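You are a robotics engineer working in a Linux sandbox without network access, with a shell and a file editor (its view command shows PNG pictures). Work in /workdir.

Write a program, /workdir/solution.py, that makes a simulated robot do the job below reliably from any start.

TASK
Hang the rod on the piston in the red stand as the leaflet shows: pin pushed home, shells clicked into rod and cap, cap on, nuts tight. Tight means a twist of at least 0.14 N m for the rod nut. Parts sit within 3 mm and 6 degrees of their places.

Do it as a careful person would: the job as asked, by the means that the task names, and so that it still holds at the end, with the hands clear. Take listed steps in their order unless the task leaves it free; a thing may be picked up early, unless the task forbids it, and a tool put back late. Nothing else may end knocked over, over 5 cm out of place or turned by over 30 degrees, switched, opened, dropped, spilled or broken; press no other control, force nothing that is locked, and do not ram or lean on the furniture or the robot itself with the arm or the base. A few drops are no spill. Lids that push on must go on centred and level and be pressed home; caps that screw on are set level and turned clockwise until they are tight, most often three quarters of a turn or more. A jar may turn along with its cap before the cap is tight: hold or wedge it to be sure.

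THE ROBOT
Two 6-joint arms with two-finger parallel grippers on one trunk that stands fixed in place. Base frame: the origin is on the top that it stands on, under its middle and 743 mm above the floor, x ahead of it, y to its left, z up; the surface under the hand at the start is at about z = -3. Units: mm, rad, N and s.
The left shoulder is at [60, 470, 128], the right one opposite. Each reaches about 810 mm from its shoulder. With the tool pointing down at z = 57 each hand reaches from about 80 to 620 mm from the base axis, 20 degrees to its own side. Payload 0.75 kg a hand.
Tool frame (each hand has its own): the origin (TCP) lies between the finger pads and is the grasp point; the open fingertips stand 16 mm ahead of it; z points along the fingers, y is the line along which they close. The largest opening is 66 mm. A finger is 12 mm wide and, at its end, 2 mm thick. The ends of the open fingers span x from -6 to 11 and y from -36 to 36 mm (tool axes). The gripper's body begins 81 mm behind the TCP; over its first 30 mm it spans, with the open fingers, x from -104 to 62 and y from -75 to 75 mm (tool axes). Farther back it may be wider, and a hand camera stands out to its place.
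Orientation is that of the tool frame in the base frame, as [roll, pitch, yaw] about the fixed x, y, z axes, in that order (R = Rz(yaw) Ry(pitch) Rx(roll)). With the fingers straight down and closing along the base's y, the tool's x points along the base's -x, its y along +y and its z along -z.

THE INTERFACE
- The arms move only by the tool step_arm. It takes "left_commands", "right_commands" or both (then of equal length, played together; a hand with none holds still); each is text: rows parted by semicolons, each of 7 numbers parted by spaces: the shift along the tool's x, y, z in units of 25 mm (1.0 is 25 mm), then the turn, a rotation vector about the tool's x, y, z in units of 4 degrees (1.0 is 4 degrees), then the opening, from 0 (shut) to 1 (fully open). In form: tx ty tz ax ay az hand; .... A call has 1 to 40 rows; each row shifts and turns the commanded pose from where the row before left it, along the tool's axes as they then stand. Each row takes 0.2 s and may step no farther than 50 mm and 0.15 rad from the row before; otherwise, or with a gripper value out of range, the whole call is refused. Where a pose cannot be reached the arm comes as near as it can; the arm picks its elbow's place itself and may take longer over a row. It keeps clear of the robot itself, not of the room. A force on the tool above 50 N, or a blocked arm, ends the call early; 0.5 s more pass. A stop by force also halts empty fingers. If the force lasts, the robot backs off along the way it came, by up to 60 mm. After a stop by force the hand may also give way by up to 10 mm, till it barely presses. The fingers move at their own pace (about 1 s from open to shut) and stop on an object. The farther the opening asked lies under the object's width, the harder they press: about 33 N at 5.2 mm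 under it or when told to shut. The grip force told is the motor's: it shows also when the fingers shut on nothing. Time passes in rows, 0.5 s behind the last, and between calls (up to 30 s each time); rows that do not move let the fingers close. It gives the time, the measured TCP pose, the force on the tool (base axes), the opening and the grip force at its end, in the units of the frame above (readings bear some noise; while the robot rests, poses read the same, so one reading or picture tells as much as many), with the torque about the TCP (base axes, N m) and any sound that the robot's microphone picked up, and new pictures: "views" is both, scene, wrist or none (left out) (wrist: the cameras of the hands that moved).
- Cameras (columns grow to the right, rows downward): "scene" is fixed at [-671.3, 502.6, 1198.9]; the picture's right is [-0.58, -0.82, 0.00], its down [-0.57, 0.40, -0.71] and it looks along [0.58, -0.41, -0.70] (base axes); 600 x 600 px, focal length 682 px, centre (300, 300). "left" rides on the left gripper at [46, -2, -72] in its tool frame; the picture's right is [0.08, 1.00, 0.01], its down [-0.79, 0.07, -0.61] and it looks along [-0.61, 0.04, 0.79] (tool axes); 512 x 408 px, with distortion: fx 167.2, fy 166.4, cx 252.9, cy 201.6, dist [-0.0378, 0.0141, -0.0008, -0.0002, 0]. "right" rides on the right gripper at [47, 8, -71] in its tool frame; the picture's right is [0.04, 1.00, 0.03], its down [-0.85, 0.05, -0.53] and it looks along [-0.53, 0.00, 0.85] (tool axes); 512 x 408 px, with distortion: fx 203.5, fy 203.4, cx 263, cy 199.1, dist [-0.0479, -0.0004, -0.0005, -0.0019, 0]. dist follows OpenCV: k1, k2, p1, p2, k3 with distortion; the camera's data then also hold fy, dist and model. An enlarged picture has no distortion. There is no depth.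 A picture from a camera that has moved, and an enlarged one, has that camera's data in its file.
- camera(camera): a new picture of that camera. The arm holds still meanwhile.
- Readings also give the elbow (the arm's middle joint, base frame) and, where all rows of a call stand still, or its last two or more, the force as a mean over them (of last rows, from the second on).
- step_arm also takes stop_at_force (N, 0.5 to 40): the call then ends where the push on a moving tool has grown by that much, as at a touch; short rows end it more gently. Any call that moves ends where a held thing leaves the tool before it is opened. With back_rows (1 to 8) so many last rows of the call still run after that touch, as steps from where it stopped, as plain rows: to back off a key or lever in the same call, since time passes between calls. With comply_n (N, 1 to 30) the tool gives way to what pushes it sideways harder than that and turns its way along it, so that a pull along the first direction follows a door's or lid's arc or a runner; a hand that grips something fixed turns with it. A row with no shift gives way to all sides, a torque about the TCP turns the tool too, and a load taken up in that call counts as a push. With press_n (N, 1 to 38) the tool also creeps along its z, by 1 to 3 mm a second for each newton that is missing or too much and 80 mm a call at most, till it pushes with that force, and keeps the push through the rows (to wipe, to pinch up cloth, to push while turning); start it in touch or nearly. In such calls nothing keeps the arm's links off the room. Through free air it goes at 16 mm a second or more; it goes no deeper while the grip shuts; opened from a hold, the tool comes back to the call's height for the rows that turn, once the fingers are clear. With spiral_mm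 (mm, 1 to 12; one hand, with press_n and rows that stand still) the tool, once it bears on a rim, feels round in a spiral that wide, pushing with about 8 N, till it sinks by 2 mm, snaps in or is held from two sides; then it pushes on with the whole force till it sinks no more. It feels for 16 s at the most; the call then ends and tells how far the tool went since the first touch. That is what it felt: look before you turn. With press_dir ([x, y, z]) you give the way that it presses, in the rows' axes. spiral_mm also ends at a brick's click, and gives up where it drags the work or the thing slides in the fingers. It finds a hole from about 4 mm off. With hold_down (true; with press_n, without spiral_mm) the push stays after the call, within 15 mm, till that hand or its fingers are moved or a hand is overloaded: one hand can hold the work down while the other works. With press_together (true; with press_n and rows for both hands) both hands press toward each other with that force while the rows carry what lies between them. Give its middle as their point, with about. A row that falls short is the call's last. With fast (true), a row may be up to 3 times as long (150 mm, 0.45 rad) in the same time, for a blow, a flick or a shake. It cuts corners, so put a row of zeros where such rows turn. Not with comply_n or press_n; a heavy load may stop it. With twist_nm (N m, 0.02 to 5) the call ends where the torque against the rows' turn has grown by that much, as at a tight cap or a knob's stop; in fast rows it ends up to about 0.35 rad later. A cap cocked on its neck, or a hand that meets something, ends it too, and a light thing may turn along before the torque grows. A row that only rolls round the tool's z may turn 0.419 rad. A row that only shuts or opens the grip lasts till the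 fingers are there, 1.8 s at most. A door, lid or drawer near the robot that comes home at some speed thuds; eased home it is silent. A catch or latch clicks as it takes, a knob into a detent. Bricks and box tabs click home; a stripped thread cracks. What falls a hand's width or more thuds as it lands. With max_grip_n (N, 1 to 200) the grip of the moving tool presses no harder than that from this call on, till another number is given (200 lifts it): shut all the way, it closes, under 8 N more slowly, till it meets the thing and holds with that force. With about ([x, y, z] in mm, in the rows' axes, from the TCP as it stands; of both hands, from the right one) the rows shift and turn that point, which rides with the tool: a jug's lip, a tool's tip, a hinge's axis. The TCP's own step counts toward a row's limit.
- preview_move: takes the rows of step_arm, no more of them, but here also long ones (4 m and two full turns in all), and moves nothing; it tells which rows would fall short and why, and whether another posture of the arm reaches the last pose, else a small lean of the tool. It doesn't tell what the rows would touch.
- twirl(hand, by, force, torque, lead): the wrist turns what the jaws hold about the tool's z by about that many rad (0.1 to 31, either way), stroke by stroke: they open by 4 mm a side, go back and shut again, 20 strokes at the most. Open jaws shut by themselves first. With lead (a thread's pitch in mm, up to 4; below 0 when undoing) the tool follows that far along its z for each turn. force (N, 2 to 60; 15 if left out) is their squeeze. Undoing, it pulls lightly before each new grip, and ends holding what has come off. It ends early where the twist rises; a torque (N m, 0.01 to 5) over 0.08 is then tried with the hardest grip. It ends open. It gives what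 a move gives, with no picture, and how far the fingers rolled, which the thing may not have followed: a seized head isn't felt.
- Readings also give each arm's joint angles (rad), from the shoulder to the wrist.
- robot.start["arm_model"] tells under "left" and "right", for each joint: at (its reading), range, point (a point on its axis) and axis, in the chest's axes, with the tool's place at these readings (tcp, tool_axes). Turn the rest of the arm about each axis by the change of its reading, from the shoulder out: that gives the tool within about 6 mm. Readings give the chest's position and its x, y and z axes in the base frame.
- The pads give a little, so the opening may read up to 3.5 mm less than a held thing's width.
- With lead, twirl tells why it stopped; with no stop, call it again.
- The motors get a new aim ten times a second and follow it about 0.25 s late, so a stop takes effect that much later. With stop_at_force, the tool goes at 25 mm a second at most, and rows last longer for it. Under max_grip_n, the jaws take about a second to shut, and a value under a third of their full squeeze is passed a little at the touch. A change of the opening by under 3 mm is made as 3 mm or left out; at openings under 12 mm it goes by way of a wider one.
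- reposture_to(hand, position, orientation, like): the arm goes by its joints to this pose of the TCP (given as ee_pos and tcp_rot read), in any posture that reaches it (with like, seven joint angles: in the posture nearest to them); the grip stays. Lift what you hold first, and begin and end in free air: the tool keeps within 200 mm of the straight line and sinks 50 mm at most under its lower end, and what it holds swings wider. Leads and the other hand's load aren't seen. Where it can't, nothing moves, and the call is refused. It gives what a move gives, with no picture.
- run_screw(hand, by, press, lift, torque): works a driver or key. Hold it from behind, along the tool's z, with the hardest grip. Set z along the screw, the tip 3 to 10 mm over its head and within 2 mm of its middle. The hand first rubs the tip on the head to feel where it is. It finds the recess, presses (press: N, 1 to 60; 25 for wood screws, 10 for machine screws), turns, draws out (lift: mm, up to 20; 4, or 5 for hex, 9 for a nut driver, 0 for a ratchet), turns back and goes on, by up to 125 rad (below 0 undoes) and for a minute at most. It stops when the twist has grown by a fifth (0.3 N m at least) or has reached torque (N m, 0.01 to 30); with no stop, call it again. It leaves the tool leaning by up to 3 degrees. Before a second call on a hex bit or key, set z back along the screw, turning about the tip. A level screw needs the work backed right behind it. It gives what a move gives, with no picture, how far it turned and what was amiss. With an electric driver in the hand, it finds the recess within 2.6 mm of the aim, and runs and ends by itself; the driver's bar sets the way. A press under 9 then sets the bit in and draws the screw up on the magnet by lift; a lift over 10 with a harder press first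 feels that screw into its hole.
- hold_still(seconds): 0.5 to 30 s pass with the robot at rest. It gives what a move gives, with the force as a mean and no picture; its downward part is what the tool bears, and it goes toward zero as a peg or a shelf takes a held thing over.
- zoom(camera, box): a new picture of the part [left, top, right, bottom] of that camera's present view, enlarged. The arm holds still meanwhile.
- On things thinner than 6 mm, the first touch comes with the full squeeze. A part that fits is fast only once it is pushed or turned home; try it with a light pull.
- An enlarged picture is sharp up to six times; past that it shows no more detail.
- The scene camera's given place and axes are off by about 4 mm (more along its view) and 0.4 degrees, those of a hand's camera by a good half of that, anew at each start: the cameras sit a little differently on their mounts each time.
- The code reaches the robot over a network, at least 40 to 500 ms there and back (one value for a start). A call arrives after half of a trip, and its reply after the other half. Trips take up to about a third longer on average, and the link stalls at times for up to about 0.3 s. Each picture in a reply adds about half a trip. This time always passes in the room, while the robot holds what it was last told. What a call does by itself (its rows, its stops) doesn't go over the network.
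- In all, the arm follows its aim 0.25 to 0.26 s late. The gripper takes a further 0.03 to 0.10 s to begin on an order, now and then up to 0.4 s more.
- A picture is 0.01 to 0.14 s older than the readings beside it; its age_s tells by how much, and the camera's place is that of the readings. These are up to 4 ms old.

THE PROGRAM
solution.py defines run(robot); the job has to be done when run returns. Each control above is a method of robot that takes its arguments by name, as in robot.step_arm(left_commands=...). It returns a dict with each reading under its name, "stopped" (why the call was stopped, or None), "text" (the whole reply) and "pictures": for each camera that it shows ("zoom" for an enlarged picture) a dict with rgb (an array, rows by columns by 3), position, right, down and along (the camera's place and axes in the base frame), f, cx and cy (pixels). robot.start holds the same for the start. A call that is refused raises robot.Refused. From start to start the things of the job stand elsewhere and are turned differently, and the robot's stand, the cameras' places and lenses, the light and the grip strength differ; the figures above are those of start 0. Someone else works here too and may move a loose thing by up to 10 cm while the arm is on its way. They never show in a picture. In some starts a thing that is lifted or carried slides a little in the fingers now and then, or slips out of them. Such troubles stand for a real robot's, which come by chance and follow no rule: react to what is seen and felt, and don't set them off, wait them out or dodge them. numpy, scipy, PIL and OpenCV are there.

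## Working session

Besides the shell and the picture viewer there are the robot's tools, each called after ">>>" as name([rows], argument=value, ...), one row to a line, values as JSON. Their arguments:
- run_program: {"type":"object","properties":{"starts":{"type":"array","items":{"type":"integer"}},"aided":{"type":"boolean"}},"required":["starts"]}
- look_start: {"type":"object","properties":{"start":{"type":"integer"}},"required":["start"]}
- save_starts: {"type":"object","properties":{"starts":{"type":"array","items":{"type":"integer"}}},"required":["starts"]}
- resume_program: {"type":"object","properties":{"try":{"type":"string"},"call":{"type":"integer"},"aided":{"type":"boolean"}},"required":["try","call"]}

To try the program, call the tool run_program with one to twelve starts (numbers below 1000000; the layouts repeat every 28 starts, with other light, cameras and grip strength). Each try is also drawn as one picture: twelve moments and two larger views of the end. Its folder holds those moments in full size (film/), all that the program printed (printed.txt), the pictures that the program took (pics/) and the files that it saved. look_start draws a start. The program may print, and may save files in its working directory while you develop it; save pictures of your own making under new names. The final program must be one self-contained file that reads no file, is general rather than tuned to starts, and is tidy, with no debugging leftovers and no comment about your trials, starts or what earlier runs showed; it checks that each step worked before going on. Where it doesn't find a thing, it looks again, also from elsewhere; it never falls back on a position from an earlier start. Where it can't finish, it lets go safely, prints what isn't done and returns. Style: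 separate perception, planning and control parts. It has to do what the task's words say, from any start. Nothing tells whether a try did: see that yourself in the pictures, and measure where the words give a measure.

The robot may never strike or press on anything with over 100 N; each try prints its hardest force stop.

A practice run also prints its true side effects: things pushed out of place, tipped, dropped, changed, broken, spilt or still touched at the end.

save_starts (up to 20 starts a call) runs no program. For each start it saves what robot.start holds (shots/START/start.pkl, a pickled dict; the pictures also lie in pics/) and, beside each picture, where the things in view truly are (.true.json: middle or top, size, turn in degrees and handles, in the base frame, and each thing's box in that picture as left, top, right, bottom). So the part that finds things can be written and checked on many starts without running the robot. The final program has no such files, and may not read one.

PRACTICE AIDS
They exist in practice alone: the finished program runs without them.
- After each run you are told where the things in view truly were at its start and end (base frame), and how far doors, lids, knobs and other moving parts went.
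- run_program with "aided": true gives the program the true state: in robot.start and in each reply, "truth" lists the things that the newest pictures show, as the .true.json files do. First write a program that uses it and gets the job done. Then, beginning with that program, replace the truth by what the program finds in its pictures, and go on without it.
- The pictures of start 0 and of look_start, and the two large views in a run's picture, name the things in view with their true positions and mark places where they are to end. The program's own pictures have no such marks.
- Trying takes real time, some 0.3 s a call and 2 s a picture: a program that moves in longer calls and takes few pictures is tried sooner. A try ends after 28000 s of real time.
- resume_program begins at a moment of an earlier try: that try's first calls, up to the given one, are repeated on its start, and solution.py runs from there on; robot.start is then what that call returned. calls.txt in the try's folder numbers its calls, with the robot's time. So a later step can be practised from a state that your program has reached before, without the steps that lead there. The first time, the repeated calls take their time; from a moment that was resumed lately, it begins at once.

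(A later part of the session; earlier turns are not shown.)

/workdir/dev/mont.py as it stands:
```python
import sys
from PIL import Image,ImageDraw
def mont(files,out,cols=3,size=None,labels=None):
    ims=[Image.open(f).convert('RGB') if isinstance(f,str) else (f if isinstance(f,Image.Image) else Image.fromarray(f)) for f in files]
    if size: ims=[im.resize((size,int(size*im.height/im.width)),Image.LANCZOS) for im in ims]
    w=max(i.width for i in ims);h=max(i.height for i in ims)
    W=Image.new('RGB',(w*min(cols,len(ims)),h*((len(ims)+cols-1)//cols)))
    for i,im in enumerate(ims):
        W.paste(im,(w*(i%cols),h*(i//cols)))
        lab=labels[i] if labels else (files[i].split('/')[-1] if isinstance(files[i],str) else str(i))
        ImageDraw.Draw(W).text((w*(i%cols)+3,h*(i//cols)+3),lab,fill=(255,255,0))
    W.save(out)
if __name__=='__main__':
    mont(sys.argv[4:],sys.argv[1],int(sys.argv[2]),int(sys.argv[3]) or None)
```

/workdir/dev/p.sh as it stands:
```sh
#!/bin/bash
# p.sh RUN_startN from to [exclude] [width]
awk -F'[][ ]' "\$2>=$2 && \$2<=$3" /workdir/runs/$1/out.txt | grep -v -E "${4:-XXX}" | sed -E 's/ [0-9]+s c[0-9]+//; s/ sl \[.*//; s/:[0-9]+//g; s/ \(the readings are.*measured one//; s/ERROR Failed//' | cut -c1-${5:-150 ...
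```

```bash
cd /workdir; dev/p.sh 058_start236 520 700 XXX 170
```

```text
[520] fit79 measure_base rod sc 0.53 [54, 116, 211] [ 0.04 -0.01 -0.08 0.29 -0.1 0.18]
[520] fit80 align nut sc 0.48 [113, 88, 84] [-0.63 0.58 -2.17 -0.16 -0.13 0.17]
[520] align nut in rod [ -0.65 -30.93 176.04 -0.57 0.51 120.01] w 12.70
[522] settle right 1 err [-0.14 0.24 0.54] deg 0.36
[525] fit81 measure_base rod sc 0.56 [40, 103, 191] [ 0.1 -0. 0.07 0.07 -0.05 -0.08]
[525] fit82 align nut sc 0.50 [114, 88, 83] [ 0.03 0.15 0.02 0.02 -0.05 0.02]
[525] align nut in rod [ -0.18 -31.49 168.77 0.16 -0.29 119.95] w 12.70
[526] settle right 1 err [-0.12 -0.17 -0.56] deg 0.17
[531] push right 5 missing 5.22 e 6.00 err [ 0.12 -0.05 5.22] deg 0.28 F [2.1, 3.2, 14.0]
[534] fit83 measure_base rod sc 0.59 [41, 90, 182] [ 0.09 0.05 -0.1 -0.01 0.02 -0.01]
[534] fit84 align nut sc 0.49 [113, 88, 84] [-0.11 -0.08 0.06 -0.04 -0.27 -0.08]
[534] align nut in rod [ 0.12 -32.07 166.63 0.37 -0.54 119.85] w 12.70
[540] stroke peak 0.11 6 10 8
[543] fit85 look rod sc 0.53 [10, 227, 199] [-0.26 0.36 0.09 0.26 0.1 -0.39]
[543] fit86 look nut sc 0.46 [139, 115, 111] [ 0.23 0.43 -0.4 0.14 0.33 1.56]
[543] nutlook h 9.09 yaw 6.46 rod [ 1.45 -0.04 -0.36]
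[543]    TRUTH rod[ 1 -2 78] y-180 t1 pin[0 0 3] y-91 t90 cap[  1  -4 150] y-1 t179 shell[  1  -3 122] y-180 t1 shell[  1  -4 146] y-180 t179 nut[ -1 -36 173] y-236 t1
[543] DONE first nut on
[543] CHECKPOINT 9 call 543
[546] travel right [1.4 0.24 2.21 1.56 0.28 1.9 ] [ 83. -26. 28.]
[550] fit87 sight nut sc 0.15 [24, 64] [-3.81 -2.53 0.01 0.01 0.27 4.29]
[550] fit88 sight nut sc 0.04 [114, 14] [ 7.75 -1.64 0.3 -0.67 0.01 5.51]
[550] fit89 sight nut sc 0.03 [105, 12] [-0.28 0.27 0.05 0.08 0.08 -0.57]
[550] fit90 sight nut sc 0.11 [53, 82] [-16.18 8.69 0.2 0.47 -3.1 -3.37]
[550] fit91 sight nut sc 0.10 [58, 75] [ 0.52 1.34 -0.18 -0.04 -0.63 4.95]
[550] ('the nut is not where it should be') measure < sight < draw_out < fetch < present < start_nut < <lambda> < attempt
[550]    TRUTH rod[ 1 -2 78] y-180 t1 pin[0 0 3] y-91 t90 cap[  1  -4 150] y-1 t179 shell[  1  -3 122] y-180 t1 shell[  1  -4 146] y-180 t179 nut[ -1 -36 173] y-236 t1
[557] travel right [ 1.49 -0.19 2.24 0.19 0.53 -1.89] [ 72. -93. 130.]
[563] travel right [1.02 0.06 1.81 0.61 1.25 2.69] [165. -88. 174.]
[566] travel right [ 1.69 -0.08 2.06 -0.35 0.79 2.37] [ 60. -81. 135.]
[569] travel left [ 0. -0.35 1.45 -0. 1.85 0.01] [318. 472. 369.]
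[570] travel right [ 1.58 0.56 0.98 -0.1 1.73 1.19] [ 75. 14. 165.]
[574] fit92 test nut sc 0.33 [131, 124] [ 0.29 -0.09 -0.81 5.09 -0.32 -4.3 ]
[574] fit93 test nut sc 0.33 [132, 123] [ 0.1 -0.01 -0.44 0.27 -0.14 -0.06]
[576] fit94 test nut sc 0.00 [] [0. 0. 0. 0. 0. 0.]
[576] fit95 test nut sc 0.00 [] [0. 0. 0. 0. 0. 0.]
[577] travel right [ 0.62 0.6 1.59 0.91 1.49 -0.3 ] [ 300. -103. 62.]
[580] fit96 test nut sc 0.13 [123, 124] [-0.75 1.97 -3.01 4.19 -1.51 2.22]
[580] fit97 test nut sc 0.13 [123, 124] [-0.66 0.38 -0.46 -0.72 0.27 0.73]
[582] fit98 test nut sc 0.12 [122, 120] [ 0.09 -2.58 -3.82 -17.08 -0.07 0.68]
[582] fit99 test nut sc 0.12 [122, 119] [-0.1 -0.23 -0.29 -1.02 -0.61 0.3 ]
[584] fit100 test nut sc 0.10 [121, 122] [-0.47 1.33 -3.19 -5.3 -0.27 -2.23]
[584] fit101 test nut sc 0.10 [122, 122] [-0.31 0.17 -0.32 -0.8 -0.04 0.43]
[586] fit102 test nut sc 0.05 [115, 130] [-1.91 0.34 -0.39 1.44 -5.2 -2.93]
[586] fit103 test nut sc 0.05 [116, 130] [-0.13 0.15 -0.13 0.36 -0.6 -0.02]
[587] travel left [-1.51 -0.18 2.15 -0.05 0.65 -1.98] [ 78. 89. 145.]
[592] travel left [-2.18 0.21 2.1 1.08 1.08 2.07] [-14. 88. 85.]
[595] travel left [-1.5 0. 1.86 -0.13 0.93 1.63] [ 73. 54. 154.]
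[599] travel left [ 0.01 -0.36 1.45 -0.01 1.86 0.01] [315. 474. 371.]
[601] travel right [ 1.43 -0.14 2.12 0.28 0.71 -2.57] [ 79. -86. 142.]
[605] fit104 test nut sc 0.37 [137, 34] [ 0.26 -0.17 -0.14 2.2 6.2 -6.74]
[605] fit105 test nut sc 0.32 [141, 34] [ 0.12 -0.15 -0.29 0.64 -0.04 -0.54]
[606] travel right [ 1.15 -0.13 2.47 1.23 0.63 -2.82] [ 95. -126. 88.]
[609] fit106 test nut sc 0.34 [123, 127] [ 0.18 -0.42 -0.65 1.85 -0.36 -3.44]
[609] fit107 test nut sc 0.34 [123, 128] [ 0.03 -0.13 -0.27 0.05 -0.08 0.39]
[611] fit108 test nut sc 0.27 [87, 170] [ 0.65 -0.33 -0.4 0.28 3.56 0.38]
[611] fit109 test nut sc 0.21 [85, 146] [ 0.17 -0.03 -0.01 0.34 0.06 0.11]
[613] fit110 test nut sc 0.05 [115] [ 0.03 0.41 0.46 -2.76 -1.12 1.19]
[613] fit111 test nut sc 0.05 [115] [ 0.05 0.02 0.06 -0.17 -0.53 0.22]
[614] fit112 test nut sc 0.00 [] [0. 0. 0. 0. 0. 0.]
[614] fit113 test nut sc 0.00 [] [0. 0. 0. 0. 0. 0.]
[615] travel right [ 0.78 0.27 1.92 0.94 1.09 -1.6 ] [242. -89. 89.]
[618] fit114 test nut sc 0.12 [122, 122] [ 0.42 -0.81 -0.57 -1.65 -3.33 1.96]
[618] fit115 test nut sc 0.11 [122, 120] [-0.25 0.36 -0.28 0.01 -0.31 0.78]
[619] travel left [-1.09 0. 1.97 -0.07 0.67 -2.21] [253. 82. 137.]
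[623] travel right [ 0. -0.34 1.44 -0. 1.86 0. ] [ 321. -468. 370.]
[625] travel left [-0.92 0.44 1.28 -0.36 1.37 2.3 ] [304. 39. 143.]
[628] travel left [-0.89 -0.01 2.02 -0.58 0.65 0.39] [277. 95. 139.]
[631] travel left [ 0.01 -0.35 1.45 -0.01 1.85 0. ] [317. 473. 369.]
[632] travel right [ 0.86 0.54 1.05 0.36 1.54 -0.43] [338. -38. 166.]
[636] fit116 test nut sc 0.17 [31] [ 0.2 -0.37 -0.2 1.69 2.54 -3.07]
[636] fit117 test nut sc 0.17 [31] [ 0.1 -0.03 -0.02 0.06 0.74 -0.85]
[637] travel right [ 0.97 0.78 0.84 0.7 1.63 -2.17] [258. 43. 138.]
[640] fit118 test nut sc 0.38 [109] [-0.02 0.09 0.26 7.53 -1.31 0.38]
[640] fit119 test nut sc 0.38 [109] [ 0. 0.01 0.02 0.01 -0.01 0.16]
[642] fit120 test nut sc 0.28 [123, 120] [-0.49 0.62 -0.18 -1.29 1.24 -1.93]
[642] fit121 test nut sc 0.29 [124, 120] [-0.21 0.07 -0.08 -0.02 0.11 -0.6 ]
[644] fit122 test nut sc 0.27 [102, 117] [-0.31 0.64 0.16 18.23 -4.38 0.69]
[644] fit123 test nut sc 0.28 [102, 117] [-0.15 -0.1 0.07 0.09 -0.01 0.19]
[646] fit124 test nut sc 0.28 [122, 120] [ 0.21 -1.19 0.36 -0.22 -0.27 0.82]
[646] fit125 test nut sc 0.27 [122, 120] [ 0.12 -0.12 0.04 -0.02 0.04 -0. ]
[646] REFOUND nut [183. 84.74 16.88] [-0.52 -0.86 0.02]
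[648] travel right [-0.01 -0.34 1.44 0. 1.86 -0.01] [ 321. -469. 370.]
[649] travel left [-0.68 0.15 2.43 -1.55 0.93 2.42] [206. 143. 57.]
[653] fit126 sight nut sc 0.14 [151] [ 3.88 0.31 3.58 0.23 -2.1 -0.14]
[653] fit127 sight nut sc 0.13 [147] [ 3.45 0.18 7.18 -2.13 -2.21 0.5 ]
[653] fit128 sight nut sc 0.14 [145] [-0.02 -0.04 0.45 -0.19 -0. 0.18]
[653] fit129 sight nut sc 0.13 [110] [ 2.8 0.28 -0.19 2.29 -12.61 -1.99]
[653] fit130 sight nut sc 0.14 [163] [ 0.89 -0.25 -0.28 0.06 7.66 0.19]
[653] ('the nut is not where it should be') measure < sight < approach < pick < acquire < relocate < arrange < fetch < present < start_nut < <lambda> < attempt
[653]    TRUTH rod[ 1 -2 78] y-180 t1 pin[0 0 3] y-91 t90 cap[  1  -4 150] y-1 t179 shell[  1  -3 122] y-180 t1 shell[  1  -4 146] y-180 t179 nut[ -1 -36 173] y-236 t1
[656] travel left [-1.11 -0.14 2.07 -0.22 0.89 -0.49] [193. 132. 141.]
[661] travel left [-1.55 0.15 1.64 0.32 1.37 -0.97] [132. 77. 162.]
[665] travel left [-0.98 0.25 1.5 -0.33 1.51 2.75] [233. 102. 161.]
[669] travel left [ 0. -0.34 1.45 -0.01 1.85 0. ] [319. 472. 368.]
[670] travel right [0.89 0.3 1.7 0.82 1.04 1.56] [252. -32. 125.]
[674] fit131 test nut sc 0.33 [124] [ -0.33 0.51 -0.17 0.91 -0.19 -19.22]
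[674] fit132 test nut sc 0.34 [124] [ 0.03 -0.1 -0.01 1.8 0.53 0.6 ]
[675] travel right [ 0.87 0.37 1.86 0.89 1.32 -0.79] [182. -90. 78.]
[678] fit133 test nut sc 0.34 [122, 124] [ 0.15 -0.15 -0.95 -0.15 0.83 -22.61]
[678] fit134 test nut sc 0.34 [122, 124] [ 0.04 -0.07 -0.29 -0.46 -0.08 -0.32]
[680] fit135 test nut sc 0.52 [22] [ 0.22 -1.74 -1.07 24.23 2.65 -0.53]
[680] fit136 test nut sc 0.65 [15] [-0.02 0.01 0.03 -0.44 1.18 0.53]
[682] travel right [0.82 0.64 1.29 0.92 1.47 2.41] [277. -7. 109.]
[685] fit137 test nut sc 0.14 [36, 15] [-0.59 0.23 -0.4 -8.61 -1.02 -3.63]
[685] fit138 test nut sc 0.15 [36, 15] [-0.18 -0.11 -0.08 0.46 0.16 -1.95]
[687] fit139 test nut sc 0.39 [122] [ -0.18 -0.92 -2.71 1.04 -12.38 -2.49]
[687] fit140 test nut sc 0.38 [73, 9] [ 0.45 -0.58 -1.73 -0. 0.26 -0.39]
[690] travel right [ 0.85 0.35 1.91 -1.68 -0.69 -0.35] [298. -11. 95.]
[693] fit141 test nut sc 0.41 [133, 11] [ 0.98 0.7 -2.19 0.56 -15.21 -1.06]
[693] fit142 test nut sc 0.28 [73, 11] [ 1.19 1.34 -1.67 0.15 0.17 -1.2 ]
[695] fit143 test nut sc 0.14 [104, 73] [ 0.21 -1.37 -3.05 -8.54 -8.61 6.31]
[695] fit144 test nut sc 0.13 [94, 73] [ 1.15 0.22 -0.47 -0.85 0.78 2.33]
[697] fit145 test nut sc 0.23 [44] [ 1.92 0.21 1.85 2.96 15.24 3.24]
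[697] fit146 test nut sc 0.30 [54] [ 0.19 -0.04 0.6 3.94 1.56 1.04]
[700] travel right [ 1.04 0.58 1.15 0.6 1.36 -2.06] [229. 40. 137.]
```

```bash
cd /workdir; cat src/33_scout.py src/14_search.py; cat dev/pics.py dev/t31.py
```

```text
class Scout:
    """Finds the things on the bench, and finds them again when they have gone."""

    REACH = 150  # mm round a place that one look covers

    def __init__(self, cell):
        self.cell, self.kit = cell, cell.kit

    def bodies(self, part):
        """What takes up room on the bench, besides this part."""
        cell = self.cell
        return ([(p.shape, p.T) for p in cell.things() if part not in (p, p.base)] + [(MAST_FOOT, cell.foot)]
                + [(ARM_BASE, shift([*arm.kin.shoulder[:2], 0])) for arm in cell.arms])

    def size_up(self, search, part, slides=(0,)):
        """Finds a large thing and its size; it may stand farther along its y than it first seems."""
        def ranked(fits):
            return sorted(fits, key=lambda fit: fit.score * np.sqrt(fit.count) * (buried(fit.shape, fit.T, bodies) / 2 - 1))

        bodies, shapes = self.bodies(part), [Shape(*part.solids, size=size) for size in (0.96, 1.06)]
        spread = np.array([3, 0.02 * part.extent, 1, 0.005, 0.005, 0.02, 0.035])
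        guesses = ranked(search.candidates(part, part.ways()[:1], bodies, growth=0.05))[:3]
        fit = ranked(Fit(shape, search.best_views(part, guess.T, 10), guess.T @ shift(y * EY), spread, 0.5, (0, 0, 0))
                     for guess, shape, y in itertools.product(guesses, shapes, slides))[0]
        part.resize(fit.shape.size * fit.size)
        fit = measure(part, search.best_views(part, fit.T, 10), fit.T, 0.4 * spread, 0.5, (0, 0, 0))
        part.resize(part.size * fit.size)
        part.found(fit.T)

    def take_stock(self):
        """Finds what the views of the survey show. The stand gives the size of the whole kit."""
        kit, search = self.kit, Search(self.cell.bench, self.cell.bench.views)
        for part in self.cell.things():
            part.T, part.lost = None, True
        laden_stand = Part('stand', stand_solids() + piston_solids(), twins=kit.stand.twins[1:])
        self.size_up(search, laden_stand)
        kit.resize(laden_stand.size)
        for part in (kit.stand, kit.piston):
            part.found(laden_stand.T)
        self.size_up(search, kit.leaflet, range(-100, 101, 25))
        resting_pin = Part('pin on its rest', pin_rest_solids() + pin_solids(PIN_REST_HEIGHT), twins=kit.pin_rest.twins[1:])
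        resting_pin.resize(kit.size)
        for part in (kit.rod, kit.cradle, kit.tray, resting_pin, kit.cap, *kit.shells, *kit.nuts):
            ways = part.ways(2) if part in kit.shells else part.ways()[:1]
            fit = search.candidates(part, ways, self.bodies(part), count=5)[0]
            if merit(part, fit) > CLEAR:
                part.found(fit.T)
                if part is resting_pin:
                    kit.pin_rest.found(fit.T)
                    kit.pin.found(fit.T @ shift(PIN_REST_HEIGHT * kit.size * EZ))

    def find_circlip(self):
        """Turns the piston's x toward the circlip. It is looked for in the bore that the scene camera faces."""
        piston, clip = self.kit.piston, Shape(*circlip_solids(), size=self.kit.size)
        facing, averted = sorted((piston.T @ twin for twin in piston.twins),
                                 key=lambda T: -apply(inv(T), self.cell.scene.T[:3, 3])[0])
        view = self.cell.picture(None, apply(facing, clip.corners))
        views = Fit(piston.shape, [view], facing, np.repeat([0.1, 0.001], 3), 1.).views
        piston.found(facing if Fit(clip, views, facing, np.repeat([0.1, 0.001], 3), 0.1).score > SURE else averted)

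    def overlook(self, place):
        """Views of the bench round a place, from the scene camera and from the hands' cameras on several sides."""
        cell, area = self.cell, place + corners(*np.outer([-1, 1], [self.REACH, self.REACH, 0]))
        views, sides = [], []
        for arm in sorted(cell.arms, key=lambda arm: (bool(arm.held), norm(arm.kin.shoulder - place))):
            for _, q in cell.viewpoints(arm, place, 230, 1.1, cell.space(arm, alone=True)):
                side = unit((arm.cal.tool(q) @ arm.cal.seat())[:3, 3] - place)
                if len(sides) < 4 and all(norm(side - other) > 0.4 for other in sides):
                    with contextlib.suppress(Failed):
                        cell.travel(arm, q)
                        if not arm.held:
                            arm.set_fingers(MAX_WIDTH)
                        cell.take_bearings(arm)
                        views += [cell.picture(arm, area)] + [cell.picture(None, area) for _ in range(len(sides) == 0)]
                        sides.append(side)
        return views or [cell.picture(None, area)]

    def confirm(self, part, T):
        """Tests a guess in enlarged pictures. One clear view can refute it, but it takes two to bear it out."""
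        def test():
            views = self.cell.pictures(part.corners())
            fit = Fit(part.shape, views, T, np.maximum(lying_spread(T, 2, 6 / part.extent), np.repeat([1, 0.08], 3)), 0.6)
            return Fit(part.shape, views, fit.T, np.repeat([1, 0.05], 3), 0.6)

        part.T = T
        fit = test()
        needed = 2 if merit(part, fit) > CLEAR else 1
        if sum(search.count > 60 for search in fit.searches) < needed and self.cell.look_at([part], part.middle()):
            return test()
        return fit

    def places(self, near):
        """Spots on the bench to look at: a given one, then all others, the nearest first."""
        grid = np.array([(x, y, self.cell.bench.z) for x in (70, 280, 490) for y in range(-440, 441, 220)])
        in_leaflet = -block_distances(np.array(part_blocks(self.kit.leaflet)), np.pad(grid + 50 * EZ, ((0, 0), (0, 1))))
        return [np.r_[near[:2], self.cell.bench.z], *sorted(grid[in_leaflet.max(1) < 40], key=lambda p: norm(p - near))]

    def comb(self, part, place):
        """Tested guesses for a part that lies or leans near a place."""
        last, part.T, bodies, tested = part.T, None, self.bodies(part), []
        try:
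            search = Search(self.cell.bench, self.overlook(place))
            fits = search.candidates(part, part.ways() + part.leanings(), bodies, place, self.REACH, 50, 0.08)
            poses = [fit.T for fit in fits if fit.score > FAINT and fit.count > part.shape.crease.sum() / 2]
            for T in list(itertools.compress(poses, uncrowded(part, poses, 1)))[:4]:
                if not any(merit(part, fit) > SURE for fit in tested):
                    fit = self.confirm(part, T)
                    tested += [] if buried(part.shape, fit.T, bodies) else [fit]
            return tested
        finally:
            part.T = last

    def make_sure(self, part, *hints):
        """Looks for a part if it is lost: where it was, at some poses that it may have taken, and all over the bench."""
        if not part.lost:
            return
        near, part.base = (self.kit.stand if part.T is None else part).middle(), None
        guesses = [] if part.T is None else (*hints, *part.origins[-1:], part.T)
        guesses = [T for T in guesses if norm(apply(T, part.shape.middle) - near) < 100]
        for place in self.places(near):
            fits = self.comb(part, place) + [self.confirm(part, T) for T in guesses]
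            best, guesses = max(fits, key=lambda fit: merit(part, fit), default=None), []
            if best and merit(part, best) > (CLEAR + SURE) / 2:
                last = best.T if part.T is None else part.T
                return part.found(min((best.T @ twin for twin in part.twins), key=lambda T: gap(T, last)[1]))
        raise Failed(f'the {part.name} was not found')
def uncrowded(part, poses, most):
    """Tells for each of a part's poses whether it is one of the first so many at its spot."""
    middles = np.array([apply(T, part.shape.middle) for T in poses])
    return (np.sum(norm(middles[:i] - middle) < 4 + part.extent / 10) < most for i, middle in enumerate(middles))


class Search:
    """Combs the bench for a part, by the level edges on which several views agree."""

    CELL, LAYER, SECTORS = 2, 3, 12  # mm a cell, mm between heights, directions of edges

    def __init__(self, bench, views):
        self.bench, self.views, self.layers = bench, views, {}
        self.size = tuple(n // self.CELL for n in bench.SIZE)
        self.fields = [self.field(view) for view in views]

    def cells(self, points):
        return (np.asarray(points)[..., :2] - self.bench.CORNER + 0.5) / self.CELL - 0.5

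    def points(self, cells):
        return self.bench.points((np.asarray(cells) + 0.5) * self.CELL - 0.5)

    def field(self, view):
        """A view from above: its edges as doubled-angle vectors times its weight, and that weight."""
        image = blur(self.bench.flatten(view, np.sqrt(view.rgb + np.float32(10))), 0.7)
        gx, gy = cv2.Sobel(image, -1, 1, 0), cv2.Sobel(image, -1, 0, 1)
        field = cv2.resize(np.dstack([(gx * gx - gy * gy).sum(2), 2 * (gx * gy).sum(2)]), self.size)
        weight = cv2.erode(cv2.resize(self.bench.sharpness(view), self.size), np.ones((3, 3)))
        coarse = cv2.resize(weight, None, fx=0.2, fy=0.2) > 0
        coarse[coarse] = ~view.hidden(self.points(np.argwhere(coarse)[:, ::-1] * 5 + 2) + (PLATE_HEIGHT + 1) * EZ)
        weight *= cv2.resize(coarse.astype(np.float32), self.size)
        usual = np.percentile(norm(field[weight > 0]), 80) if weight.any() else 1
        return np.dstack([field * (weight / (norm(field) + np.float32(usual)))[..., None], weight])

    def layer(self, index):
        """For each direction, how surely there is an edge in each cell at one height."""
        if index not in self.layers:
            total = 0
            for view, field in zip(self.views, self.fields):
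                share = index * self.LAYER / (view.T[2, 3] - self.bench.z)
                shrink = np.column_stack([np.eye(2) * (1 - share), self.cells(view.T[:3, 3]) * share])
                total = total + cv2.warpAffine(field, shrink, self.size)
            mean = total[..., :2] / (total[..., 2:] + np.float32(0.1))
            turns = np.arange(self.SECTORS, dtype=np.float32) * np.float32(2 * np.pi / self.SECTORS)
            maps = [np.maximum(mean[..., 0] * np.cos(a) + mean[..., 1] * np.sin(a) - 0.3 * norm(mean), 0) for a in turns]
            self.layers[index] = [cv2.convertScaleAbs(m + cv2.dilate(m, None), alpha=180) for m in maps]
        return self.layers[index]

    def stencil(self, shape, T):
        """Level edge points, with their directions, that show from above when a body has pose T."""
        shown = []
        for x, y in hexagon(200):
            eye = apply(inv(T), (x, y, 500))
            edges = shape.facing(eye)
            shown.append(edges[~shape.blocks(edges[:, 0], eye), :2])
        edges = np.concatenate(shown)
        points, tangents = apply(T, edges[:, 0]), edges[:, 1] @ T[:3, :3].T
        level = np.flatnonzero((np.abs(tangents[:, 2]) < 0.8) & (points[:, 2] < 66))
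        chosen = np.random.default_rng(0).choice(level, 120)
        return points[chosen], np.arctan2(tangents[chosen, 1], tangents[chosen, 0])

    def sweep(self, part, rest, window):
        """For each cell of a window, the best likeness to a part lying there, and the turn that gives it."""
        points, headings = self.stencil(part.shape, rest)
        radius = norm(points[:, :2]).max()
        repeats = sum((rest @ twin @ inv(rest))[2, 2] > 0.99 for twin in part.twins)
        low, high = window
        best, turns = np.zeros((2, *(high - low)[::-1]), np.float32)
        for angle in np.linspace(0, 2 * np.pi / repeats, int(1.5 * radius / repeats) + 1, endpoint=False):
            offsets = np.round(points @ rot(2, angle).T / [self.CELL, self.CELL, self.LAYER]).astype(int)
            sectors = np.round((headings + angle + np.pi / 2) / np.pi * self.SECTORS).astype(int) % self.SECTORS
            likeness = np.zeros(best.shape, np.uint16)
            for offset, sector in zip(offsets, sectors):
                (x0, y0), (x1, y1) = np.maximum(low + offset[:2], 0), np.minimum(high + offset[:2], self.size)
                x, y = low + offset[:2]
                likeness[y0 - y:y1 - y, x0 - x:x1 - x] += self.layer(offset[2])[sector][y0:y1, x0:x1]
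            turns[likeness > best] = angle
            best = np.maximum(best, likeness)
        return best / 255 / len(points), turns

    def taken(self, bodies, height):
        """The cells in which some bodies, given as (shape, pose), reach through a height."""
        mask = np.zeros(self.size[::-1], np.uint8)
        for shape, T in bodies:
            for low, high in shape.boxes:
                points = apply(T, corners(low - 2, high + 2))
                if points[:, 2].min() < self.bench.z + height < points[:, 2].max():
                    cv2.fillConvexPoly(mask, cv2.convexHull(np.round(self.cells(points)).astype(np.int32)), 1)
        return mask > 0

    def guesses(self, part, rests, bodies, near, reach, count):
        """The likeliest (likeness, pose) of a part within reach of a place."""
        window = np.clip(self.cells(np.add(near[:2], [[-reach], [reach]])), [[0, 0], [9, 9]],
                         np.subtract(self.size, [[9], [0]])).astype(int)
        (x0, y0), (x1, y1) = window
        found, covered = [], 0
        if part.extent > 400:
            covered = cv2.resize(grow(grow(self.bench.bare, -25), 50).astype(np.uint8), self.size)
        for rest in rests:
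            likeness, turns = self.sweep(part, rest, window)
            barred = self.taken(bodies, apply(rest, part.shape.middle)[2]) | (covered > 0)
            if apply(rest, part.shape.edges[:, 0])[:, 2].min() > 1:
                barred |= ~self.taken(bodies, 2)
            likeness[barred[y0:y1, x0:x1]] = 0
            for _ in range(count):
                _, peak, _, cell = cv2.minMaxLoc(likeness)
                found.append((peak, pose(rot(2, turns[cell[::-1]]), self.points(window[0] + cell)) @ rest))
                cv2.circle(likeness, cell, int(4 + part.extent / 12), 0, -1)
        found.sort(key=lambda guess: -guess[0])
        found = itertools.compress(found, uncrowded(part, [T for _, T in found], 3))
        return sorted(itertools.islice(found, 6 * count), key=lambda guess: buried(part.shape, guess[1], bodies, 0.12))[:count]

    def best_views(self, part, T, count):
        """The views that show most of a part at pose T."""
        column, row = np.clip(self.cells(apply(T, part.outline)), 0, np.subtract(self.size, 1)).astype(int).T
        weights = np.array([field[row, column, 2].mean() for field in self.fields])
        return [self.views[i] for i in np.argsort(-weights)[:count] if weights[i] > 0]

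    def candidates(self, part, rests, bodies, near=(0, 0), reach=2000, count=8, tilt=0., growth=1e-5):
        """Fits of a part that lies in one of some ways beside other bodies, the likeliest first.

        tilt and growth are the doubts in its way to lie and in its size.
        """
        rated = []
        for likeness, T in self.guesses(part, rests, bodies, near, reach, count):
            spread = np.r_[np.maximum(lying_spread(T, 2.5, 0.06), np.repeat([1, tilt], 3)), growth]
            fit = Fit(part.shape, self.best_views(part, T, 5 + int(part.extent / 100)), T, spread, 0.5)
            rated.append((likeness + merit(part, fit) - 0.3 * buried(part.shape, fit.T, bodies), fit))
        return [fit for _, fit in sorted(rated, key=lambda pair: -pair[0])]
"""pics.py RUN t0 t1 [max]: montage of the zoom pictures taken between two times -> view/m.png"""
import sys,glob,cv2,numpy as np
r,t0,t1=sys.argv[1],float(sys.argv[2]),float(sys.argv[3]);mx=int(sys.argv[4]) if len(sys.argv)>4 else 20
L=[l.split() for l in open(f'/workdir/runs/{r}/calls.txt')];L=[l for l in L if l[3]=='zoom']
F=sorted(glob.glob(f'/workdir/runs/{r}/pics/*_zoom.png'),key=lambda f:int(f.split('/')[-1].split('_')[0]));print(len(L),len(F))
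S=[(l,f) for l,f in zip(L,F) if t0<=float(l[1])<=t1];print(len(S),sorted({int(float(l[1])) for l,f in S}));ims=[]
for l,f in S[:mx]:
    im=cv2.resize(cv2.imread(f),(256,205),interpolation=cv2.INTER_AREA);cv2.putText(im,f'{l[0]} {l[1]}',(3,14),0,0.5,(0,255,255),1);ims.append(im)
ims+=[ims[0]*0]*(-len(ims)%5);cv2.imwrite('/workdir/view/m.png',np.vstack([np.hstack(ims[i:i+5]) for i in range(0,len(ims),5)]))
from dbg import *
def job(r,ck):
    o=pickle.load(open(f'/workdir/runs/{r}/ck_{ck}.pkl','rb'))[0];j=Job.__new__(Job);j.cell=o.cell;j.facing=o.facing;j.kit=o.kit;j.hands=Handler(j.cell);j.planner,j.scout,j.runner=j.hands.planner,j.hands.scout,NutRunner(j.hands);return j
def guard(s,q): h,l,f=s.body(q,False);return [round(block_distances(s.guarded,b).min()) for b in(h,l[:-2],f)]
if __name__=='__main__':
    j=job('044_start96',8);c=j.cell;nut=min(j.kit.nuts,key=lambda n:abs(n.T[1,3]))
    for a in c.arms:
        for m in j.planner.takes(a,nut,all_round(nut,fitting_grasps(nut)+lifting_grasps(nut)))[:7]:
            T=nut.T@m.grasp.T;s=c.space(a,[nut],alone=True).gripping(m.grasp.width+2*m.grasp.spare);q=a.cal.reading(T,np.sign(m.q[4]));print(a.hand,'%.1f'%m.cost,T[:3,2],T[:3,1],guard(s,q),'%.0f'%s.clearance(q),(a.kin.fk(q)-T)[:2,3].round())
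    for r in ('044_start101','044_start98'):
        j=job(r,3);c=j.cell;pin=j.kit.pin;print(r)
        for a in c.arms:
            for m in j.planner.puts(a,pin,fitting_grasps(pin),j.pin_goal())[::48][:4]:
                T=m.path[0]@m.grasp.T;s=c.space(a,[pin],alone=True).gripping(m.grasp.width);print(a.hand,'%.1f'%m.cost,T[:3,2],guard(s,m.q),m.q,(a.kin.fk(m.q)-T)[:2,3].round())
```

```bash
cd /workdir; ls runs/058_start236 | head -30; ls runs/058_start236/film; cat dev/dbg.py | head -60; cat dev/e11.py | head -150
```

```text
calls.txt
ck_0.key
ck_0.pkl
ck_1.key
ck_1.pkl
ck_2.key
ck_2.pkl
ck_3.key
ck_3.pkl
ck_4.key
ck_4.pkl
ck_5.key
ck_5.pkl
ck_6.key
ck_6.pkl
ck_7.key
ck_7.pkl
ck_8.key
ck_8.pkl
ck_9.key
ck_9.pkl
film
film.png
fit001.jpg
fit002.jpg
fit003.jpg
fit004.jpg
fit005.jpg
fit006.jpg
fit007.jpg
00_0s.png
01_57s.png
02_121s.png
03_249s.png
04_391s.png
05_603s.png
06_840s.png
07_1105s.png
08_1366s.png
09_1680s.png
10_2116s.png
11_2501s.png
"""development hooks: logs, overlays, checkpoints"""
import sys,os,time,pickle,glob,functools,traceback
import lib
from lib import *
np.set_printoptions(precision=2,suppress=True,linewidth=200)
S=dict(n=0,calls=0,t=0,out=None,quiet=0,truth={})
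def log(*a): print('[%d %.0fs c%.0f]'%(S['calls'],S['t'],time.process_time()),*[' '.join(str(x).split()) if isinstance(x,np.ndarray) else ('%.2f'%x if isinstance(x,float) else x) for x in a],file=S['out'] or sys.stdout)
def tw(T): return untwist(T)*[1,1,1,57.3,57.3,57.3]
def overlay(f,s=1.):
    ims=[]
    for e in f.searches:
        v=f.views[e.index];im=cv2.resize((255*(v.rgb/255.)**.7).astype(np.uint8),None,fx=s,fy=s,interpolation=cv2.INTER_CUBIC)
        for (u,w),n,o in zip((e.uv+.5)*s-.5,e.normals,getattr(e,'found',e.length*0)/np.maximum(e.length,1e-3)):
            cv2.line(im,(int((u-1.5*n[1])*16),int((w+1.5*n[0])*16)),(int((u+1.5*n[1])*16),int((w-1.5*n[0])*16)),(0,255,0) if o>.4 else (255,0,255),1,cv2.LINE_AA,4)
        ims.append(im)
    ims+=[v.rgb for i,v in enumerate(f.views) if i not in [e.index for e in f.searches]]
    return np.hstack([cv2.resize(i,(i.shape[1]*410//i.shape[0],410),interpolation=cv2.INTER_AREA) for i in ims[:4]])
class Rec:
    def __init__(s,robot): s.robot=robot;s.start=robot.start;s.Refused=robot.Refused;s.f=open('log.pkl','wb');s.put('start',{},robot.start)
    def __getstate__(s): return {}
    def __setstate__(s,d): pass
    def put(s,n,k,r):
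        pickle.dump((n,S['calls'],k,{a:b for a,b in r.items() if a!='pictures'}),s.f);s.f.flush();S['t']=r.get('t',S['t'])
        if r.get('pictures') and r.get('truth'): S['seen']=r['truth'];A=S.setdefault('all',[]);A+=[t for t in r['truth'] if not any(t['name']==o['name'] and norm(np.subtract(t['centre'],o['centre']))<5 for o in A)]
        x=[l for l in r['text'].split('\n') if not l.startswith(('left_','right_','chest','t:','picture','saved','stops so far')) and 'joints allow' not in l and l.strip()]
        if x and n not in('start','zoom','camera'): log('  >>',n,' | '.join(x)[:300])
    def __getattr__(s,n):
        def f(**k):
            S['calls']+=1;r=getattr(s.robot,n)(**k);s.put(n,k,r);return r
        return f
def wrap_(cls,name,after):
    f=getattr(cls,name)
    @functools.wraps(f)
    def g(self,*a,**k):
        c=S['calls'];r=f(self,*a,**k)
        try: after(self,r,S['calls']-c,*a,**k)
        except Exception as e: log('logerr',name,repr(e))
        return r
    setattr(cls,name,g)
def fit_after(f,r,n,*a,**k):
    if S['quiet']: return
    S['n']+=1;who=sys._getframe(2).f_code.co_name;who=sys._getframe(3).f_code.co_name if who=='measure' else who;c=S.get('cell');nm=[p.name for p in ([c.kit.leaflet,*c.kit.fixed,*c.kit.loose] if c else []) if p.shape is f.shape]
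    log('fit%d'%S['n'],who,*nm,'sc',float(f.score),[e.count for e in f.searches],f.x[:6]*[1,1,1,57.3,57.3,57.3],'sl',np.array([norm(f.slides[e.index])*e.pixel for e in f.searches]),*(['k',float(f.size)] if abs(f.size-1)>1e-3 else []))
    if S['out'] and f.views: cv2.imwrite('fit%03d.jpg'%S['n'],overlay(f)[...,::-1])
def install():
    wrap_(Fit,'__init__',fit_after)
    wrap_(Arm,'settle',lambda a,r,n,T,point=TIP,*x,**k:log('settle',a.hand,n,'err',apply(a.pose(),point)-apply(T,point),'deg',gap(a.pose(),T)[1]*57.3))
    wrap_(Arm,'push',lambda a,r,n,T,d,f,point=TIP,*x,**k:log('push',a.hand,n,'missing',float(r),'e',float(a.effort),'err',apply(a.pose(),point)-apply(T,point),'deg',gap(a.pose(),T)[1]*57.3,'F',a.link.readings[a.hand+'_wrist_force']))
    wrap_(Calibration,'learn',lambda c,r,n,m:norm(m(c.x))>7 and log('cal rejected',c.kin.hand,m(c.x)))
    wrap_(Cell,'travel',lambda c,r,n,a,q,*x:n and log('travel',a.hand,a.q,a.pose()[:3,3].round()))
def begin(robot):
    S['out']=open('out.txt','w',buffering=1);install();return Rec(robot)
def save(obj,name):
    for v in S['cell'].bench.views: v.cache.clear()
    pickle.dump((obj,S['calls'],S['t'],S['n']),open('ck_%s.pkl'%name,'wb'));log('CHECKPOINT',name,'call',S['calls'])
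def resume(robot):
    """loads the checkpoint that was saved at this moment of an earlier try"""
    for f in sorted(glob.glob('/workdir/runs/*/ck_*.key'),reverse=True):
        t,p=pickle.load(open(f,'rb'))
        if abs(t-robot.start['t'])<3 and norm(p-np.r_[robot.start['left_ee_pos'],robot.start['right_ee_pos']])<3:
from dbg import *
def hooks():
    lib.print=lambda *a:None
    wrap_(Job,'align',lambda j,r,n,a,b,*x,**k:log('align',a.held.name,'in',b.name,tw(inv(b.T)@a.pose()@a.hold),'w',a.width))
    wrap_(Job,'inspect',lambda j,r,n,p,b,*x,**k:log('inspect',p.name,'in',b.name,tw(p.seat)))
    wrap_(Handler,'close_on',lambda h,r,n,a,p,T,g:log('grip',p.name,a.hand,'dw',float(a.width-g.width)))
    wrap_(Handler,'relocate',lambda h,r,n,p,plan:log('RELOCATED',p.name,p.middle()))
    wrap_(Scout,'make_sure',lambda h,r,n,p,*a:n and log('REFOUND',p.name,p.middle(),p.T[2,:3]))
    wrap_(NutRunner,'look',lambda s,r,n,a,p:log('nutlook h',float(s.height(p)),'yaw',float(np.arctan2(p.seat[1,0],p.seat[0,0])/DEG%60),'rod',s.kit.rod.offset(s.kit.bore())[3:]*57.3))
    Q=[]
    wrap_(NutRunner,'turn',lambda s,r,n,a,p,*x,**k:Q.append('%d/%.1f'%(100*r,a.width) if len(p)==1 else '%d'%(100*r)))
    wrap_(NutRunner,'stroke',lambda s,r,n,*a:(log('stroke peak',float(r),*Q),Q.clear()))
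    f=Job.recover
    def recover(j,*a,**k): sys.exc_info()[0] and err();rel();return f(j,*a,**k)
    Job.recover=recover
    for cls,name in ((Search,'candidates'),(Scout,'size_up'),(Cell,'calibrate')):
        def quiet(*a,_f=getattr(cls,name),**k):
            S['quiet']+=1
            try: return _f(*a,**k)
            finally: S['quiet']-=1
        setattr(cls,name,quiet)
def run(robot):
    robot=begin(robot);hooks();done=0
    if robot.start['t']>0:
        o,name=resume(robot);done=int(name);j=Job.__new__(Job);j.cell=o.cell;j.facing=o.facing;j.kit=o.kit;j.hands=Handler(j.cell);j.planner,j.scout,j.runner=j.hands.planner,j.hands.scout,NutRunner(j.hands)
    else: j=Job(robot);S['cell']=j.cell
    try:
        if robot.start['t']==0: j.attempt(j.cell.calibrate);j.cell.truth=S.get('all');save(j,'0')
        for i,(name,f) in list(enumerate(j.steps()[1:],1))[done:globals().get('LAST')]:
            j.attempt(f);j.cell.bench.views=[];rel();log('DONE',name);save(j,str(i))
    except Failed: j.recover(True);log('GAVE UP')
    except Exception: err();log('CRASH')
    try: j.withdraw();log('END')
    except Exception: err();log('CRASH')
```

```bash
cd /workdir; python3 dev/pics.py 058_start236 940 1100 20
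```

```text
454 454
25 [957, 958, 985, 1001, 1007, 1022, 1028, 1029, 1038, 1039, 1040, 1041, 1049, 1065, 1073, 1094]
```

View /workdir/view/m.png

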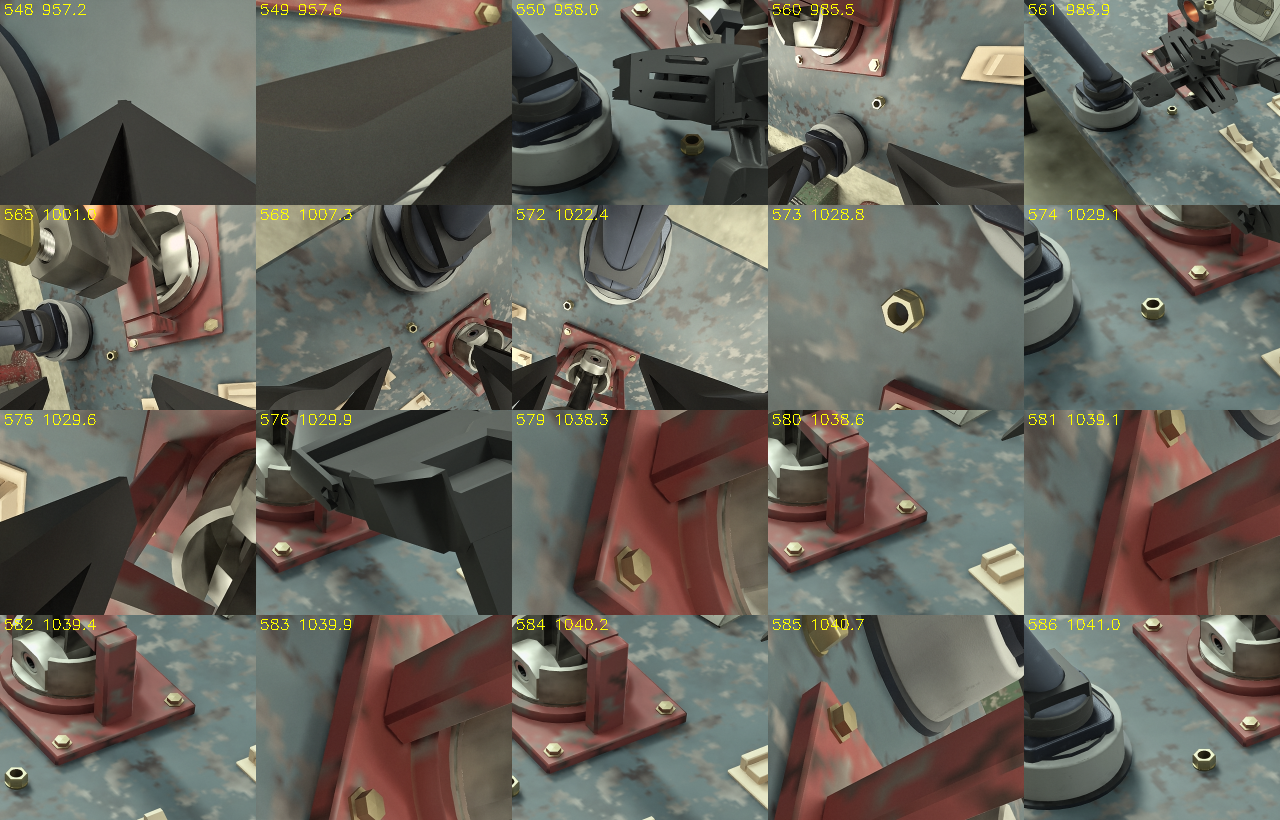

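```bash
cd /workdir; python3 dev/mont.py view/m.png 2 640 runs/058_start236/fit093.jpg runs/058_start236/fit107.jpg runs/058_start236/fit119.jpg runs/058_start236/fit134.jpg; cat src/12_edges.py; grep -n -E "^(CLEAR|SURE|FAINT)|def merit" -A4 src/*.py | head -40
```

```text
FAINT, CLEAR, SURE = 0.2, 0.26, 0.45  # scores of a fit that may be right, can be used, and leaves no doubt


class EdgeSearch:
    """Contours that a view shows near a body's edges, and how those edges move with the body's pose."""

    def __init__(self, fit, index):
        view, T = fit.views[index], fit.T
        points, tangents = fit.shape.seen(view, T)
        self.index, self.points, self.count = index, points, len(points)
        if not self.count:
            return
        arms = (points - fit.pivot) * fit.size
        world = apply(T, fit.pivot + arms)
        self.uv = view.project(world)
        lens = np.stack([view.project(world + 0.01 * axis) - self.uv for axis in T[:3, :3].T], axis=2) / 0.01
        along = np.einsum('nij,nj->ni', lens, tangents)
        self.normals = unit(along) @ np.array([[0, 1], [-1, 0]])
        across = np.einsum('ni,nij->nj', self.normals, lens)
        self.J = np.column_stack([across, np.cross(arms, across), np.sum(arms * across, axis=1)])
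        self.pixel = np.median(view.pixel_size(world))
        self.length = np.minimum(norm(along) * self.pixel, 1)
        reach = 2.5 * norm(self.J @ fit.doubt).mean() + (0.4 + 2.5 * fit.slack) / self.pixel
        self.find_contours(view, int(np.clip(reach, 3, 70)) + 2)

    def find_contours(self, view, reach):
        """Keeps the four best contours across each edge point: their offsets in pixels and their strengths."""
        steps = np.arange(-reach, reach + 1)
        grid = (self.uv[:, None] + steps[:, None] * self.normals[:, None]).astype(np.float32)
        field = cv2.remap(view.contours(), grid, None, cv2.INTER_LINEAR)
        u, v = self.normals.T[..., None]
        profile = np.sqrt(np.maximum(field[..., 0] * (u * u - v * v) + field[..., 1] * 2 * u * v, 0))
        a, b, c = profile[:, :-2], profile[:, 1:-1], profile[:, 2:]
        peaks = np.where((b > a) & (b >= c), b, 0)
        best = np.argsort(-peaks * np.exp(-(steps[1:-1] / reach) ** 2), axis=1)[:, :4]
        offsets = steps[1:-1] + np.clip((c - a) / np.maximum(4 * b - 2 * a - 2 * c, 1e-6), -0.5, 0.5)
        self.offsets, peaks = np.take_along_axis(offsets, best, 1), np.take_along_axis(peaks, best, 1)
        self.strengths = peaks ** 2 / (peaks ** 2 + 1) * (0.6 + 0.4 * peaks / (peaks + 4))

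    def support(self, moves, width):
        """How well each contour suits edges moved by so many pixels."""
        return self.strengths * np.exp(-0.5 * ((self.offsets - moves[..., None]) / width) ** 2)

    def rate(self, moves, width):
        """Summed support for many sets of moves."""
        table = self.support(np.arange(-80, 81)[:, None], max(width / self.pixel, 1)).max(-1) * self.length
        rows = np.clip(moves + 80.5, 0, 160).astype(int)
        return table[rows, np.arange(self.count)].sum(1)


class Fit:
    """The pose at which a body's edges lie on the contours of some views.

    The spread gives the doubt in the first guess: three shifts and three turns, along the body's
    axes and about a pivot, and its size. Each view may itself be off by slack mm; the views come
    back set right. The score is the share of the edges that were found.
    """

    def __init__(self, shape, views, T, spread, slack=0.3, pivot=None):
        self.shape, self.views, self.slack = shape, list(views), slack
        self.pivot = shape.middle if pivot is None else np.asarray(pivot, float)
        self.spread = np.r_[spread, 1e-5][:7]
        self.x, self.doubt, self.slides = np.zeros(7), np.diag(self.spread), np.zeros((len(views), 2))
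        self.T, self.size, self.score, self.count = T, 1., 0., 0
        for stage in (self.explore, self.explore, self.register, self.refine, self.refine):
            searches = [EdgeSearch(self, index) for index in range(len(views))]
            self.searches = [s for s in searches if s.count >= 8]
            if not self.searches:
                return
            self.x = self.x + stage()
            self.T = T @ shift(self.pivot) @ twist(self.x) @ shift(-self.pivot)
            self.size = 1 + self.x[6]

    def explore(self):
        """Random search that closes in on the best supported pose."""
        random = np.random.default_rng(0)
        mean, root, length = np.zeros(7), self.doubt, sum(s.length.sum() for s in self.searches)
        for _ in range(4):
            trials = mean + random.standard_normal((300, 7)) @ root.T
            width = max(0.3 * np.mean([norm(s.J @ root).mean() * s.pixel for s in self.searches]), self.slack)
            merit = sum(s.rate(trials @ s.J.T, width) for s in self.searches) / length
            best = trials[np.argsort(0.004 * norm((self.x + trials) / self.spread) ** 2 - merit)[:20]]
            mean = np.average(best, axis=0, weights=1 / np.arange(1, 21))
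            root = np.linalg.cholesky(np.cov(best.T) * 0.8 + root @ root.T * 0.06)
        self.doubt = np.linalg.cholesky(root @ root.T + self.doubt @ self.doubt.T * 0.04)
        return mean

    def register(self):
        """Slides each view on its own to where it suits the body best."""
        grid = np.mgrid[-2.5:2.6:0.25, -2.5:2.6:0.25].reshape(2, -1).T
        for s in self.searches:
            slides = grid * self.slack / s.pixel
            merit = s.rate(slides @ s.normals.T, 0.3) / s.length.sum() - 0.006 * norm(grid) ** 2
            self.slide(s.index, slides[np.argmax(merit)])
        return np.zeros(7)

    def slide(self, index, pixels):
        self.views[index] = self.views[index].slid(pixels)
        self.slides[index] += pixels

    def seen_by(self, index):
        """The body's pose if one of the views was right all along."""
        view = self.views[index]
        return shift(view.T[:3, :2] @ view.offset * view.pixel_size(apply(self.T, self.pivot))) @ self.T

    def refine(self):
        """Least squares on the nearest contours."""
        so_far = np.concatenate([self.x] + [self.slides[s.index] for s in self.searches])
        n = len(so_far)
        prior = 1 / np.r_[self.spread, np.repeat([self.slack / s.pixel for s in self.searches], 2)] ** 2
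        step = np.zeros(n)
        for width in (2.5, 2.5, 1.8, 1.3, 1, 1):
            H, g, found = np.diag(prior), -prior * so_far, 0
            for i, s in enumerate(self.searches):
                J = np.pad(s.J, ((0, 0), (0, n - 7)))
                J[:, 7 + 2 * i:9 + 2 * i] = s.normals
                noise = np.hypot(0.6, 0.12 / s.pixel)
                support = s.support(J @ step, width * noise)
                offsets = s.offsets[np.arange(s.count), support.argmax(1)]
                s.found = support.max(1) * s.length
                weighted = J.T * s.found * min(1, 60 / s.count) / noise ** 2
                H, g, found = H + weighted @ J, g + weighted @ offsets, found + s.found.sum()
            step = np.linalg.solve(H, g)
        for s, pixels in zip(self.searches, step[7:].reshape(-1, 2)):
            self.slide(s.index, pixels)
        self.count = sum(s.length.sum() for s in self.searches)
        self.score = found / self.count
        self.doubt = np.linalg.cholesky(np.linalg.inv(H)[:7, :7])
        return step[:7]
src/12_edges.py:1:FAINT, CLEAR, SURE = 0.2, 0.26, 0.45  # scores of a fit that may be right, can be used, and leaves no doubt
src/12_edges.py-2-
src/12_edges.py-3-
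src/12_edges.py-4-class EdgeSearch:
src/12_edges.py-5-    """Contours that a view shows near a body's edges, and how those edges move with the body's pose."""
--
src/13_parts.py:179:def merit(part, fit):
src/13_parts.py-180-    """How far a fit can be believed. Many things have the edges of a shell, so its lining has to be copper, too."""
src/13_parts.py-181-    if part.name != 'shell':
src/13_parts.py-182-        return fit.score
src/13_parts.py-183-    lining, copper = part.size * np.array([(x, *point) for x in (-6, 0, 6) for point in arc(20.3, -165, -15)]), []
```

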